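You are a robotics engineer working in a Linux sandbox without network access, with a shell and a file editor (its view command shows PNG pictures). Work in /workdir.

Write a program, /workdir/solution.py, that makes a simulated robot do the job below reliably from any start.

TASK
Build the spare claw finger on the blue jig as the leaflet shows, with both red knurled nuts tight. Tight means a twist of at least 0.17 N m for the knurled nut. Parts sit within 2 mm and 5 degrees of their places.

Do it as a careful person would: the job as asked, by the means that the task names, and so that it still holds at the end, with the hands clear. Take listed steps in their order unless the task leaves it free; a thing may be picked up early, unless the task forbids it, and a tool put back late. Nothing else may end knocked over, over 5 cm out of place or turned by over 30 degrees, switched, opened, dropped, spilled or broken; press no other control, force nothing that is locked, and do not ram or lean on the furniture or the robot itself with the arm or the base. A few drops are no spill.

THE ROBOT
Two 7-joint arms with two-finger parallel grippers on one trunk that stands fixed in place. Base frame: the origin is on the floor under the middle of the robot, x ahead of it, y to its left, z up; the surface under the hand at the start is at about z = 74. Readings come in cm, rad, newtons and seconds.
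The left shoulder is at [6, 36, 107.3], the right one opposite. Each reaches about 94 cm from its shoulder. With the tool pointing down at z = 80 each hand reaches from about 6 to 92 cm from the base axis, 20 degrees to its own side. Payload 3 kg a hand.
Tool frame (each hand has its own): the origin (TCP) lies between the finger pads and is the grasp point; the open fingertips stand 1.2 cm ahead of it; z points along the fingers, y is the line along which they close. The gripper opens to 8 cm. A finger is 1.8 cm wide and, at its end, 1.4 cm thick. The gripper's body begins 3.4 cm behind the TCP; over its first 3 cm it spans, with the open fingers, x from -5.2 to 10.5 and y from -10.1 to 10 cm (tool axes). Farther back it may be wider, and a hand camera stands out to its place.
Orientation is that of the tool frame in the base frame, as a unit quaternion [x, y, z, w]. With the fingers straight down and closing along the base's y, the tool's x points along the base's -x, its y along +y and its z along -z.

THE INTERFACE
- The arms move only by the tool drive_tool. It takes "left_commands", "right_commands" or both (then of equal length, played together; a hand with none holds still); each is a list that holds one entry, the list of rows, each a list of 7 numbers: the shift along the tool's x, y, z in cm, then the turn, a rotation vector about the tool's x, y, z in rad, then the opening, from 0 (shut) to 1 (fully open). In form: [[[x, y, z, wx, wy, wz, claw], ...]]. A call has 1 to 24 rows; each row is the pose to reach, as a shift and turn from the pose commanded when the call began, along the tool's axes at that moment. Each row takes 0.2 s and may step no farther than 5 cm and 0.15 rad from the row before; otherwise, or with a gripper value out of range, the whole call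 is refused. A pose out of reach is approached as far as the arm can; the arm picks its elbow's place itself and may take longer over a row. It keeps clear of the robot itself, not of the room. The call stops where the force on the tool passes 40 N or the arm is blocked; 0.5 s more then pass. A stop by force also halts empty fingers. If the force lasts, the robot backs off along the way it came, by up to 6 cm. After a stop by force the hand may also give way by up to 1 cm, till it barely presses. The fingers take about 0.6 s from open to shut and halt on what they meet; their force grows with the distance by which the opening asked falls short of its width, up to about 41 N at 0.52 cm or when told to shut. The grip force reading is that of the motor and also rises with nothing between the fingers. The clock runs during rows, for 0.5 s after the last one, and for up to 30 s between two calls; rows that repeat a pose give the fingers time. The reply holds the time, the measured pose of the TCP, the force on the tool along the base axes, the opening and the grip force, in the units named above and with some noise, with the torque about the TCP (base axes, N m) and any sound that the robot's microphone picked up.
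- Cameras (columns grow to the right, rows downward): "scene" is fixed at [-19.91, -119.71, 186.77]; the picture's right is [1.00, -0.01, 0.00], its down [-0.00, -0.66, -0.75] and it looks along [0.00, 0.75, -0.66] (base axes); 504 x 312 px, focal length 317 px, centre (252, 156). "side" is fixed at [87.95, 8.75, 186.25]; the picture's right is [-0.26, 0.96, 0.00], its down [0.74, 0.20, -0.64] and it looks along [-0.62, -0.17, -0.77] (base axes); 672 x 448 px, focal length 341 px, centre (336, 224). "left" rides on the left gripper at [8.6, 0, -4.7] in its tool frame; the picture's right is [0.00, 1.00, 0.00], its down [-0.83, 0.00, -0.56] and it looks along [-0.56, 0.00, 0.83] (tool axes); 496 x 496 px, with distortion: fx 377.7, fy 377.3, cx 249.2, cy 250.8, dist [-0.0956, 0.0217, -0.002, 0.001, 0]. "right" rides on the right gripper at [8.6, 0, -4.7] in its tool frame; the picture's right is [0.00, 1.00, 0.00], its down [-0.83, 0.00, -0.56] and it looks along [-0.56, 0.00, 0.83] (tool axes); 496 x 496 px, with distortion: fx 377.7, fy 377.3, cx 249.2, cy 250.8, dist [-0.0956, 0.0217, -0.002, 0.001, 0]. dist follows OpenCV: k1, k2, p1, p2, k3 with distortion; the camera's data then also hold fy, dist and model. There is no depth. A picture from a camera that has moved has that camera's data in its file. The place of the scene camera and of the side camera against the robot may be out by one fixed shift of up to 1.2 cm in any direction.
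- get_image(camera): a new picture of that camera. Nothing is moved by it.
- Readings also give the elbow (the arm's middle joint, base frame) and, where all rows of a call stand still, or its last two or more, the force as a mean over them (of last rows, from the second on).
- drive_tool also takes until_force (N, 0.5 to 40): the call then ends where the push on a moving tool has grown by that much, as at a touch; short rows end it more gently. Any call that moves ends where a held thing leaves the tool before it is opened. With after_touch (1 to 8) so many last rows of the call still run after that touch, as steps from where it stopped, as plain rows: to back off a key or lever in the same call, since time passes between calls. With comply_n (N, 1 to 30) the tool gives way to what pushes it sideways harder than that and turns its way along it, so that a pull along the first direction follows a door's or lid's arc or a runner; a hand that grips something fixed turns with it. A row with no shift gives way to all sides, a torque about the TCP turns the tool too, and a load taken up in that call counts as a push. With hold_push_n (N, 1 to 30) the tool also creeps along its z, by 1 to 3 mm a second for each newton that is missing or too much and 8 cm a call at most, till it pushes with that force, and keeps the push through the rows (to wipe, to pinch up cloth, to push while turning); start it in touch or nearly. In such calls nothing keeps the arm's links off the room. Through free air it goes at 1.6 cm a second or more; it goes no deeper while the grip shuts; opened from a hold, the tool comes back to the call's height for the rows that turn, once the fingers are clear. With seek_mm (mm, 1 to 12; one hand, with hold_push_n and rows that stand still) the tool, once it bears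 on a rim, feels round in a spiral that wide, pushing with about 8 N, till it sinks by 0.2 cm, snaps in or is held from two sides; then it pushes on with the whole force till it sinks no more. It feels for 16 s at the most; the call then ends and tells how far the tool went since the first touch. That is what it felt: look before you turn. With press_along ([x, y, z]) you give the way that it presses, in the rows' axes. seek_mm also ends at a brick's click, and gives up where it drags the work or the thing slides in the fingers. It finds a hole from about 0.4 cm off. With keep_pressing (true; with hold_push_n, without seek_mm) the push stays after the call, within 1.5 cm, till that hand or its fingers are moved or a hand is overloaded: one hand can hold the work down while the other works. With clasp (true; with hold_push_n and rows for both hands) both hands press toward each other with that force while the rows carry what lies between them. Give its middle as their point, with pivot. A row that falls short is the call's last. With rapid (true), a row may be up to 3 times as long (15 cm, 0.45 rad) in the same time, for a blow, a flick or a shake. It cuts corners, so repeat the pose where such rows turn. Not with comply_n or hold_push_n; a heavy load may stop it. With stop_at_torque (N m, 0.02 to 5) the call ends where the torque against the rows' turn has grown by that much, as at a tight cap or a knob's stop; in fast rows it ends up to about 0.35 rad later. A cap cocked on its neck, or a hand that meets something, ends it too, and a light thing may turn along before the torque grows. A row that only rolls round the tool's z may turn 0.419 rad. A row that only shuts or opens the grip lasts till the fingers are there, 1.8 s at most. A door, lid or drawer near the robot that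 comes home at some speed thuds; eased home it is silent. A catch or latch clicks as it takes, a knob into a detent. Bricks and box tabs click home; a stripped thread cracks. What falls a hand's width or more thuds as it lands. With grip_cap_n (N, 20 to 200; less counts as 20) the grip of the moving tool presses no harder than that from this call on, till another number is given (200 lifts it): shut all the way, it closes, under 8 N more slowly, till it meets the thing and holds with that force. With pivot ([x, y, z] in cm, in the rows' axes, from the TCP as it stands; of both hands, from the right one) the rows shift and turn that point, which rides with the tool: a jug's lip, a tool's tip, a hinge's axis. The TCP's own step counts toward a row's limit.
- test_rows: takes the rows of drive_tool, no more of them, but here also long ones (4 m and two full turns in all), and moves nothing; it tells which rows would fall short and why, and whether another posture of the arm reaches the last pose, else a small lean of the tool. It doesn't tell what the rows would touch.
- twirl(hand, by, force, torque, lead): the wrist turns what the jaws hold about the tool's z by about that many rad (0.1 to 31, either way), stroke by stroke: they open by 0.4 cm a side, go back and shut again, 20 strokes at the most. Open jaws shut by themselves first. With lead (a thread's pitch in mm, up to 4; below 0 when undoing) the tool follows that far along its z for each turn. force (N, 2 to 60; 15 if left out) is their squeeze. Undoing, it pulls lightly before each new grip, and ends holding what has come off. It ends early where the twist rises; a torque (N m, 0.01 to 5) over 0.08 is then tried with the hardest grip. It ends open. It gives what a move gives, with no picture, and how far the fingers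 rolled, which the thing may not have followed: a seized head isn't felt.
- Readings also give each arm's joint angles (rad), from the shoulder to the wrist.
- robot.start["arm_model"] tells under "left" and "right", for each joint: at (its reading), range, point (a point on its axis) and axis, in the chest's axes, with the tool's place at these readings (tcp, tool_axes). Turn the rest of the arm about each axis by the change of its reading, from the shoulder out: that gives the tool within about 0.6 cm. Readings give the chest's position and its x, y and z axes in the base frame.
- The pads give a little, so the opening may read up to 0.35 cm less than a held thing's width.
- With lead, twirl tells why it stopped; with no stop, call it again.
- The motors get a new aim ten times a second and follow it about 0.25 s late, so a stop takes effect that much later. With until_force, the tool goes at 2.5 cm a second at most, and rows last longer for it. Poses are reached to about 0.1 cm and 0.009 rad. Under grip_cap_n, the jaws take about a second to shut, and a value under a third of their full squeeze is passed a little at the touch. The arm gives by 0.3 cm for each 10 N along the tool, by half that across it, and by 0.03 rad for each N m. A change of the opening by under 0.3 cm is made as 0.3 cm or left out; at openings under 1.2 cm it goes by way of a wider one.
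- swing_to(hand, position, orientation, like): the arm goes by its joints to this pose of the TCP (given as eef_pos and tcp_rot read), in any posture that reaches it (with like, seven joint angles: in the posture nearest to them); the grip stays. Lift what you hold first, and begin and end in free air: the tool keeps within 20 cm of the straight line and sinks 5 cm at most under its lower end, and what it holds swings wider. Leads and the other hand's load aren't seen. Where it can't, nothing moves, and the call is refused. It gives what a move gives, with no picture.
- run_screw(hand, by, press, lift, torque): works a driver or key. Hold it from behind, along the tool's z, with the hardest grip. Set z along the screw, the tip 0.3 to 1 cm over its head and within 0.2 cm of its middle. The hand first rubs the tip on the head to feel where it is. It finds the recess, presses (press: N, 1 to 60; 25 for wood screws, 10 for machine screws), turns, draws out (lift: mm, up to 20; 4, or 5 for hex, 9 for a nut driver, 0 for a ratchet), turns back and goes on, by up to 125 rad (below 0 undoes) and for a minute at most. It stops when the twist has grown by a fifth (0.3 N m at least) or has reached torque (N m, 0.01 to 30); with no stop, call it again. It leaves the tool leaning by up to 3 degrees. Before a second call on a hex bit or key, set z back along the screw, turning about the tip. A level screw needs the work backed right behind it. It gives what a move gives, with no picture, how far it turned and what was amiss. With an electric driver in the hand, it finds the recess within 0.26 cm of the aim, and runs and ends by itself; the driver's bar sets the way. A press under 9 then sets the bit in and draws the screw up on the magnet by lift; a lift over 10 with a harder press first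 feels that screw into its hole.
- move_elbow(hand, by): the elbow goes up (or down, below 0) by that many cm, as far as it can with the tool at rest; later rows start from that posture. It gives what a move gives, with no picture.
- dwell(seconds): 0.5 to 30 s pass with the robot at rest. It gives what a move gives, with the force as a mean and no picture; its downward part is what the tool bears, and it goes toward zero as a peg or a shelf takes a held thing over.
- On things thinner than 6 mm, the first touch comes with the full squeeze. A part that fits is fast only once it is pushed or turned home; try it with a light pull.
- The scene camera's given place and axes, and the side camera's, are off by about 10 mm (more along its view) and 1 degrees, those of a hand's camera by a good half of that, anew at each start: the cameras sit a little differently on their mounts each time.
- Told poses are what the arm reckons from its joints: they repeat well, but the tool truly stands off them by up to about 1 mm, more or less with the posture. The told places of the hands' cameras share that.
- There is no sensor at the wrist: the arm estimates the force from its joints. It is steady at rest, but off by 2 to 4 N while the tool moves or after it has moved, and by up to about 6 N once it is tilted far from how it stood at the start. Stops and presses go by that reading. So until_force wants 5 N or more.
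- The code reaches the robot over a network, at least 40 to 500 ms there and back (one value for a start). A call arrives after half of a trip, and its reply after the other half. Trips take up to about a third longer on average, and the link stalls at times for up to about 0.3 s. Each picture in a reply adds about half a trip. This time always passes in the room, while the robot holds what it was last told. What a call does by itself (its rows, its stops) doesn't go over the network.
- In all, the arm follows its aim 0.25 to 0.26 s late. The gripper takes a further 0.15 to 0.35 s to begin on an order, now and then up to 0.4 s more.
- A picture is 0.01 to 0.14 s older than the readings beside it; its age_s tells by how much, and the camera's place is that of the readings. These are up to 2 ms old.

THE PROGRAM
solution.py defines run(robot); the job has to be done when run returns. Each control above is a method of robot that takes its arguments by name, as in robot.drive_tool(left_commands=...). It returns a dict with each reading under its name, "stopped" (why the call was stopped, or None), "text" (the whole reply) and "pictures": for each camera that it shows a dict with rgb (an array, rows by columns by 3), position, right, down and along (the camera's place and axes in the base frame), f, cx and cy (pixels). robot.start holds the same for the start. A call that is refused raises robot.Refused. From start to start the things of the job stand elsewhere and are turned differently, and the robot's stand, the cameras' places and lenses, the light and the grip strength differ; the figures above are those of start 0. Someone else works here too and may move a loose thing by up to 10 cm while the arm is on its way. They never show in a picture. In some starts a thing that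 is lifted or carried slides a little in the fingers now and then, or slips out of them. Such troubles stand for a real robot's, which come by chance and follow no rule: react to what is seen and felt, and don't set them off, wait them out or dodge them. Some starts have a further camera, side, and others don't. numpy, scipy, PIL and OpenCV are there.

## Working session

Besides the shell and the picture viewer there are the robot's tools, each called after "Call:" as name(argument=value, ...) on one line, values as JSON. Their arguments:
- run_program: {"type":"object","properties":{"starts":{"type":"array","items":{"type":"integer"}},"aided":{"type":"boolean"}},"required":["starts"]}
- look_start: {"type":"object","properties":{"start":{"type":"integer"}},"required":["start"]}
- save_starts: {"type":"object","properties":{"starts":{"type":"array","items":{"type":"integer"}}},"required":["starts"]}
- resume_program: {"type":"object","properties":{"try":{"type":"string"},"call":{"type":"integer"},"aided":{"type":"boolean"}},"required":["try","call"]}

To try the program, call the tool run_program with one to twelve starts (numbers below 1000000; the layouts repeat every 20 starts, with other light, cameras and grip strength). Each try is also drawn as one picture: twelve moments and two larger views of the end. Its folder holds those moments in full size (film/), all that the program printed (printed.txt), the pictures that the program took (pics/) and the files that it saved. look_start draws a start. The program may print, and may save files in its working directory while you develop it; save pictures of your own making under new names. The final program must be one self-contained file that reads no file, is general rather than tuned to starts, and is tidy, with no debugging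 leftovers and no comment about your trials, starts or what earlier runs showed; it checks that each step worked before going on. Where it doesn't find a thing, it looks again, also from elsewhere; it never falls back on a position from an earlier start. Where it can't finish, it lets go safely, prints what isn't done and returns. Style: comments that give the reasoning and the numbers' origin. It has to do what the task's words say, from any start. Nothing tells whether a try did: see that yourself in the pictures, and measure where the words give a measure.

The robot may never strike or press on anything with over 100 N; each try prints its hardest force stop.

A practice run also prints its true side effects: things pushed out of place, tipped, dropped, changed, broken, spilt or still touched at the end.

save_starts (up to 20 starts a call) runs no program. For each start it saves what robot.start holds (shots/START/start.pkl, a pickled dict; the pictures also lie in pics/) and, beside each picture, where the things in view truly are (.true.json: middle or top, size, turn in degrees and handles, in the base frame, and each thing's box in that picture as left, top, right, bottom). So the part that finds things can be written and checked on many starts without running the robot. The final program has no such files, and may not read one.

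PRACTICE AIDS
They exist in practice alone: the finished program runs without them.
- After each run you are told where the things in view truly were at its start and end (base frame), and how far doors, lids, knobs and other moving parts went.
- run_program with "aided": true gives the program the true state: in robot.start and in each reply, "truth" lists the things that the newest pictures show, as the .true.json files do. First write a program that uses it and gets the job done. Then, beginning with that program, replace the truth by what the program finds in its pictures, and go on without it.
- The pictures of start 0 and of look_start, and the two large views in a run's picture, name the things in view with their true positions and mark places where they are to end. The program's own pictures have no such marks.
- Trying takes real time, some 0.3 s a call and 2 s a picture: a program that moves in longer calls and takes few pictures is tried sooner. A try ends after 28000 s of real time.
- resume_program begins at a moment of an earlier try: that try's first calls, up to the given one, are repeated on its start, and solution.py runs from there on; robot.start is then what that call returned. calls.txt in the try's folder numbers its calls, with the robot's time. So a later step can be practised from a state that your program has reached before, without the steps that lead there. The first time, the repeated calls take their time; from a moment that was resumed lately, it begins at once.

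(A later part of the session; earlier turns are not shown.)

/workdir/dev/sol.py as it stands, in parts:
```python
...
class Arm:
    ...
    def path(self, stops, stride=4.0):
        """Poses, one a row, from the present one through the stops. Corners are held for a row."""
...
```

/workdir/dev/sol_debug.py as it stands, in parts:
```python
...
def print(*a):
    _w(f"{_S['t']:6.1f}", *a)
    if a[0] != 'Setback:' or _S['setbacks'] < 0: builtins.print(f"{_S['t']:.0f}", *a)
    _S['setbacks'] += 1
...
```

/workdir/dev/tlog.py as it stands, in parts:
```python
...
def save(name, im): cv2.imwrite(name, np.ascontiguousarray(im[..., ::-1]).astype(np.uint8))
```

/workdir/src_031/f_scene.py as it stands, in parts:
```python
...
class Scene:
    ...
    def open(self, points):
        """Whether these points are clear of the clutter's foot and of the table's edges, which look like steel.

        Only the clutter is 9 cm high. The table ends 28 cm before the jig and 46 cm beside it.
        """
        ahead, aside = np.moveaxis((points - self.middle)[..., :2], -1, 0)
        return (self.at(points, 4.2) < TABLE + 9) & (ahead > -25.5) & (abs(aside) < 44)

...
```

View /workdir/runs/047_start138/film.png

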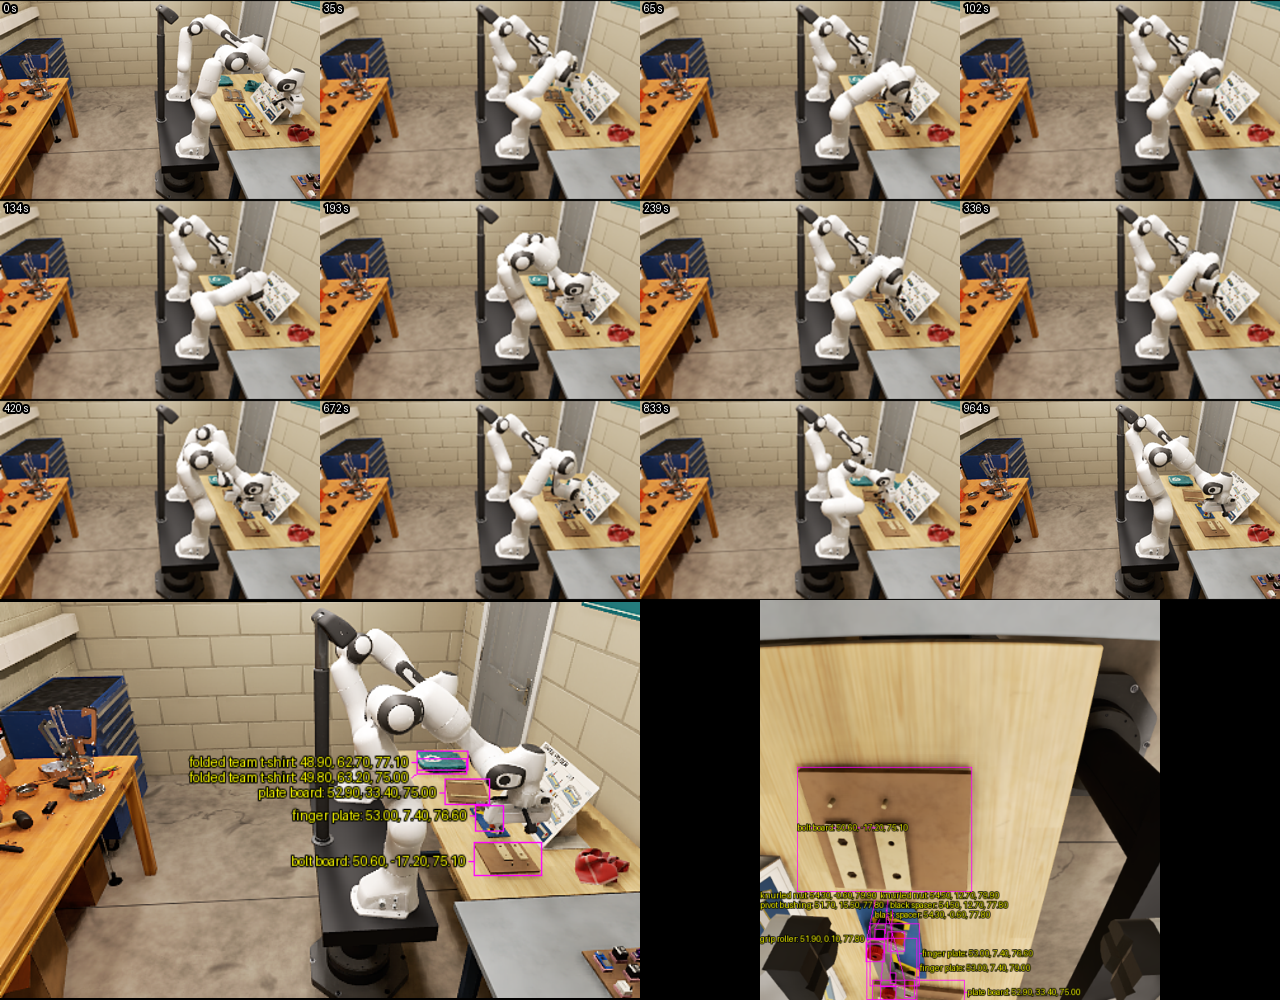

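View /workdir/runs/047_start139/film.png

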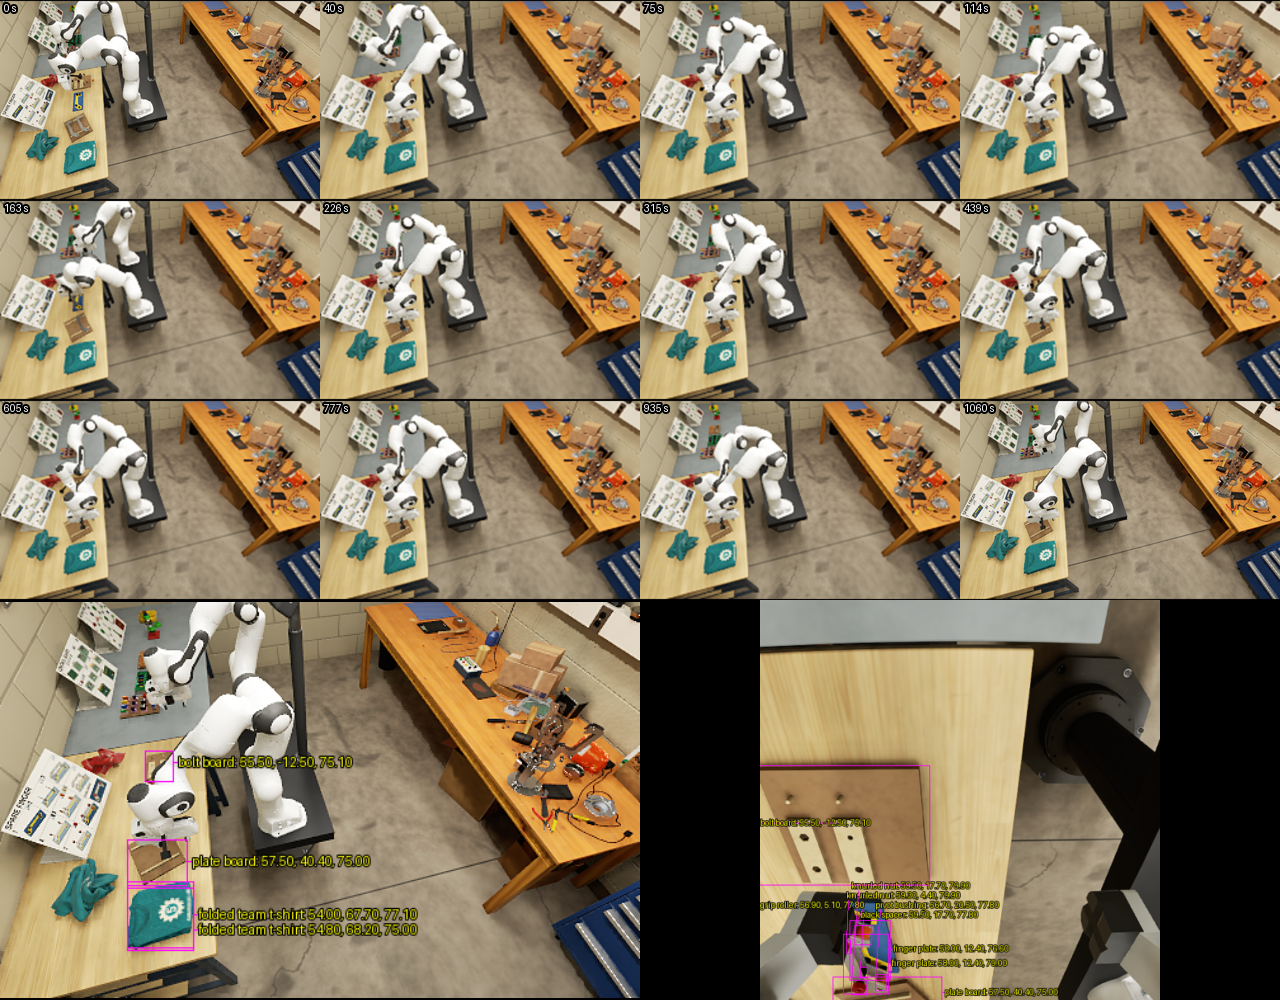

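```bash
cd /workdir; python - <<'E'
from PIL import Image
import glob,os
def sheet(s,names,out):
    ims=[Image.open(f'runs/047_start{s}/pics/{n}').convert('RGB') for n in names]
    W=Image.new('RGB',(496*3,496*((len(ims)+2)//3)))
    for i,m in enumerate(ims): W.paste(m,((i%3)*496,(i//3)*496))
    W.save(out)
sheet(138,['486_right.png','511_right.png','514_right.png'],'dev/chk138.png')
sheet(139,['627_right.png','658_right.png','661_right.png'],'dev/chk139.png')
E
ls runs/047_start139/pics | grep png | tr '\n' ' ' | tail -c 900
```

```text
ng 320_right.png 323_right.png 326_right.png 329_right.png 332_right.png 341_right.png 352_right.png 356_right.png 362_left.png 365_left.png 368_left.png 371_left.png 383_left.png 386_left.png 391_right.png 395_right.png 398_right.png 401_right.png 404_right.png 407_right.png 410_right.png 413_right.png 419_left.png 422_left.png 425_left.png 428_left.png 431_left.png 434_left.png 444_left.png 447_left.png 455_left.png 458_left.png 461_left.png 464_left.png 468_left.png 471_left.png 474_left.png 477_left.png 480_left.png 487_left.png 498_left.png 511_left.png 514_left.png 519_right.png 522_right.png 526_right.png 529_right.png 532_right.png 535_right.png 538_right.png 541_right.png 548_right.png 577_right.png 580_right.png 584_right.png 587_right.png 590_right.png 594_right.png 602_right.png 610_right.png 613_right.png 616_right.png 620_right.png 627_right.png 658_right.png 661_right.png 
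```

View /workdir/dev/chk138.png

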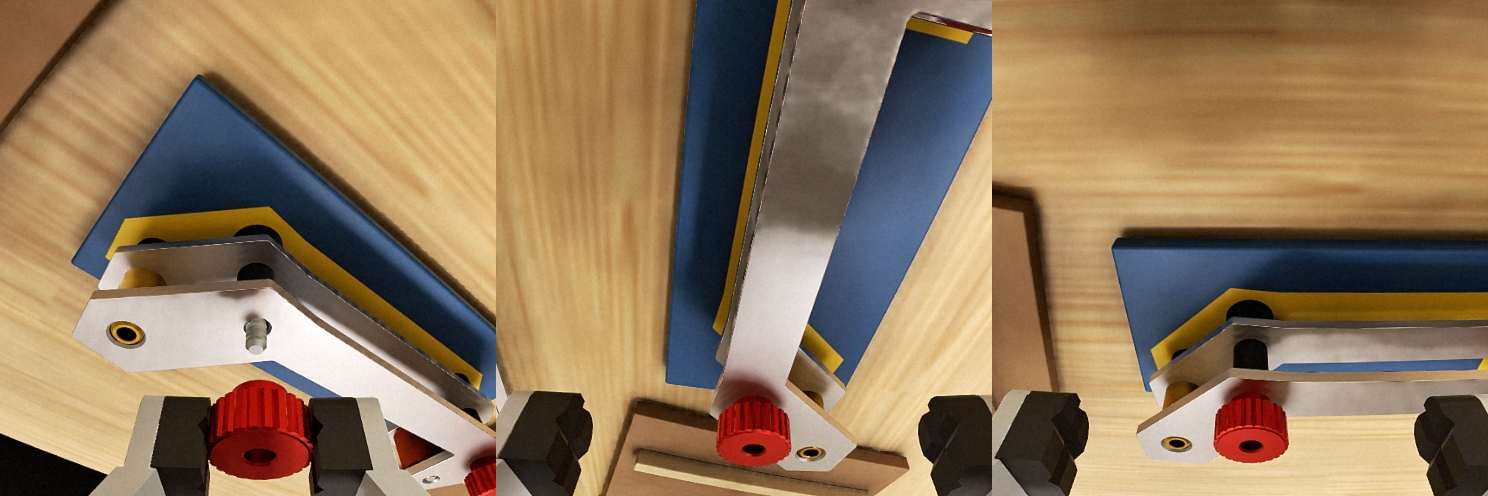

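View /workdir/dev/chk139.png

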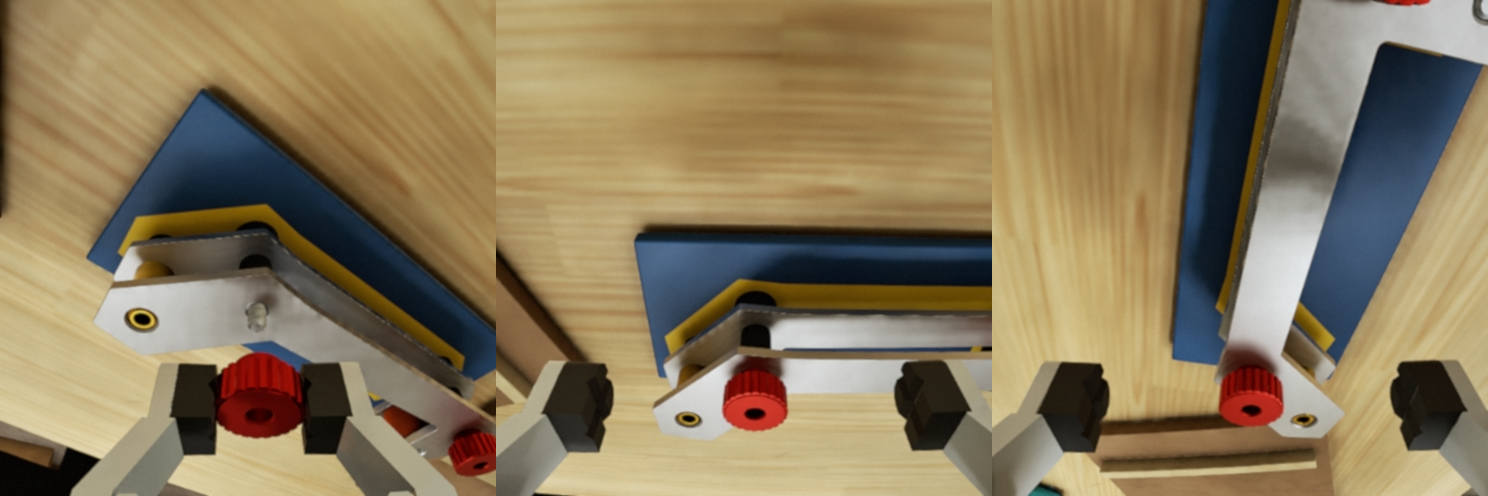

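```bash
cd /workdir; ls runs/047_start138/pics | grep png | tr '\n' ' ' | tail -c 500; python - <<'E'
from PIL import Image
def sheet(items,out):
    ims=[Image.open(f'runs/047_start{s}/pics/{n}').convert('RGB') for s,n in items]
    W=Image.new('RGB',(496*3,496*((len(ims)+2)//3)))
    for i,m in enumerate(ims): W.paste(m,((i%3)*496,(i//3)*496))
    W.save(out)
import glob,os
n138=sorted(os.path.basename(p) for p in glob.glob('runs/047_start138/pics/*_right.png'))
k=n138.index('427_right.png')
print(n138[k-4:k+1])
sheet([(138,n138[k-3]),(138,n138[k-2]),(138,n138[k-1]),(139,'548_right.png'),(139,'577_right.png'),(139,'580_right.png')],'dev/chk_near.png')
E
```

```text
png 283_right.png 294_right.png 298_right.png 301_right.png 304_right.png 307_right.png 318_right.png 326_right.png 329_right.png 335_left.png 338_left.png 341_left.png 344_left.png 352_left.png 364_left.png 367_left.png 373_right.png 376_right.png 379_right.png 382_right.png 389_right.png 418_right.png 421_right.png 424_right.png 427_right.png 431_right.png 434_right.png 442_right.png 456_left.png 466_right.png 469_right.png 472_right.png 475_right.png 486_right.png 511_right.png 514_right.png ['389_right.png', '418_right.png', '421_right.png', '424_right.png', '427_right.png']
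```

View /workdir/dev/chk_near.png

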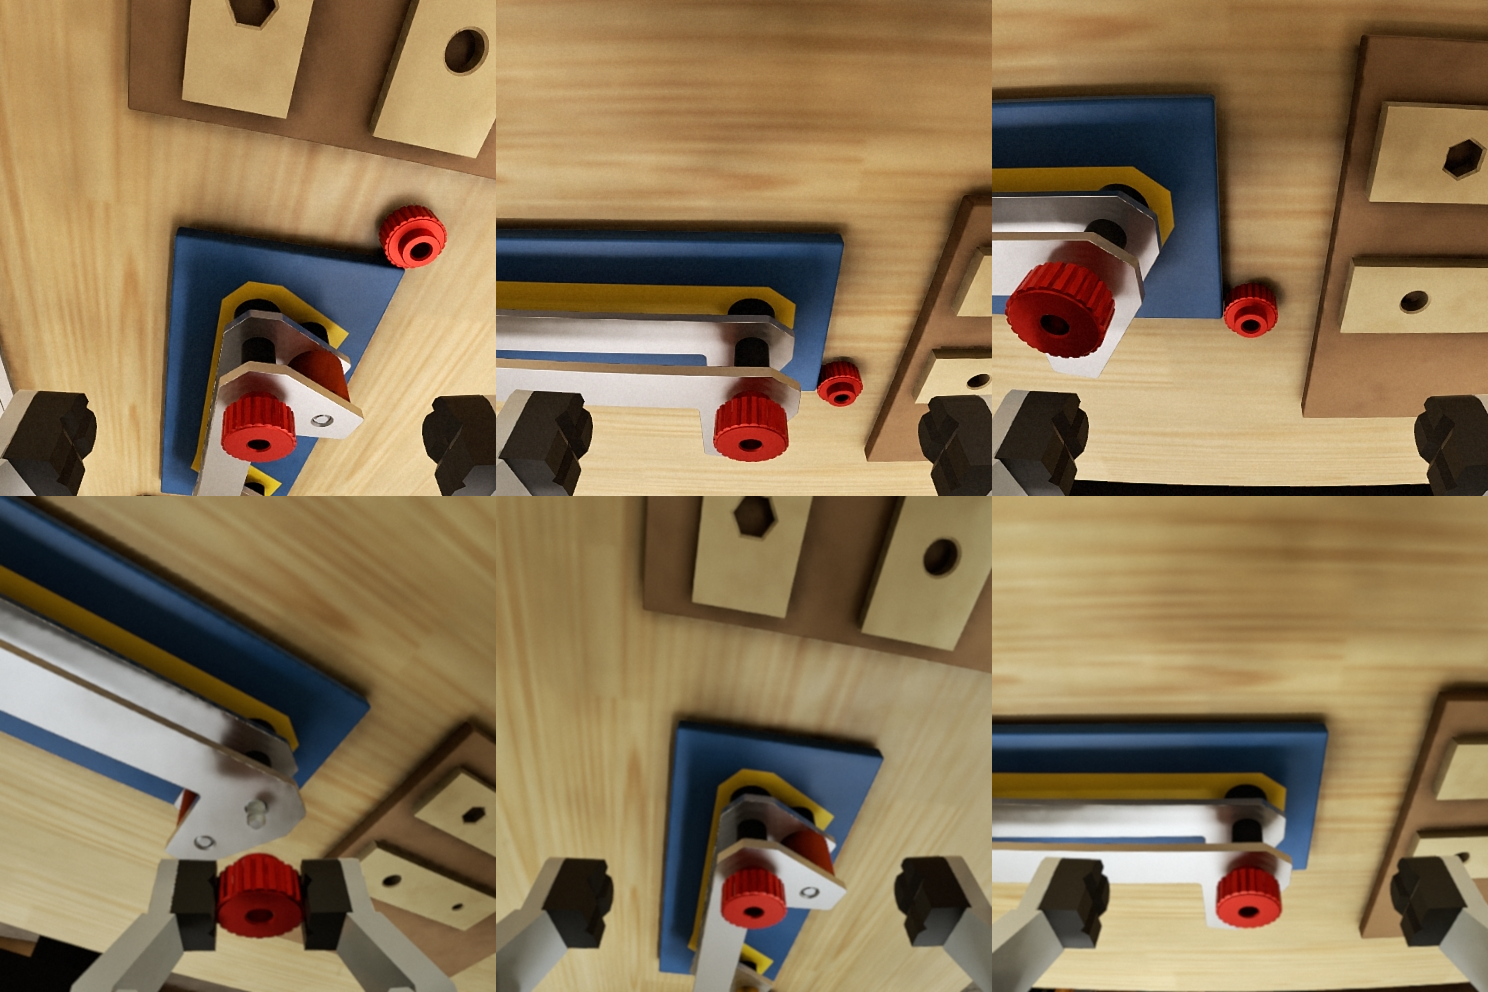

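View /workdir/runs/047_start138/pics/389_right.png

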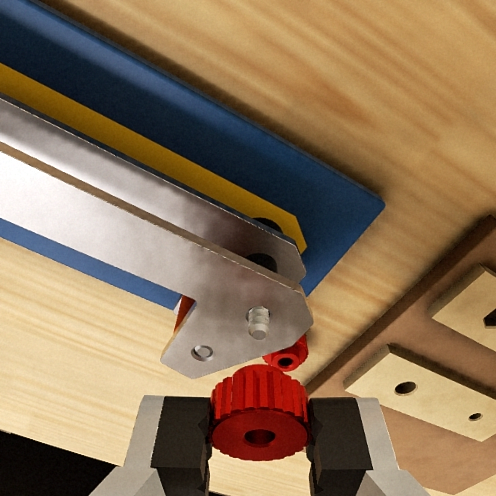

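```bash
cd /workdir; for s in 137 138 139 140 141; do echo "== $s"; cat runs/047_start$s/printed.txt; cmp runs/047_start$s/solution.py solution.py && echo same; done; grep -n -E "open\(|imwrite|\.save\(|truth|pickle" solution.py | head; (cd dev; python lint.py)
```

```text
== 137
The finger is built and both nuts are tight.
same
== 138
The finger is built and both nuts are tight.
same
== 139
Setback: the left hand did not get where it was sent (stopped in row 8 (left hand): the held thing left the tool; the commanded pose is now the measured one)
Setback: the plate has been moved
The finger is built and both nuts are tight.
same
== 140
The finger is built and both nuts are tight.
same
== 141
Setback: the right hand did not get where it was sent (stopped in row 4 (right hand): the held thing left the tool; the commanded pose is now the measured one)
The finger is built and both nuts are tight.
same
```

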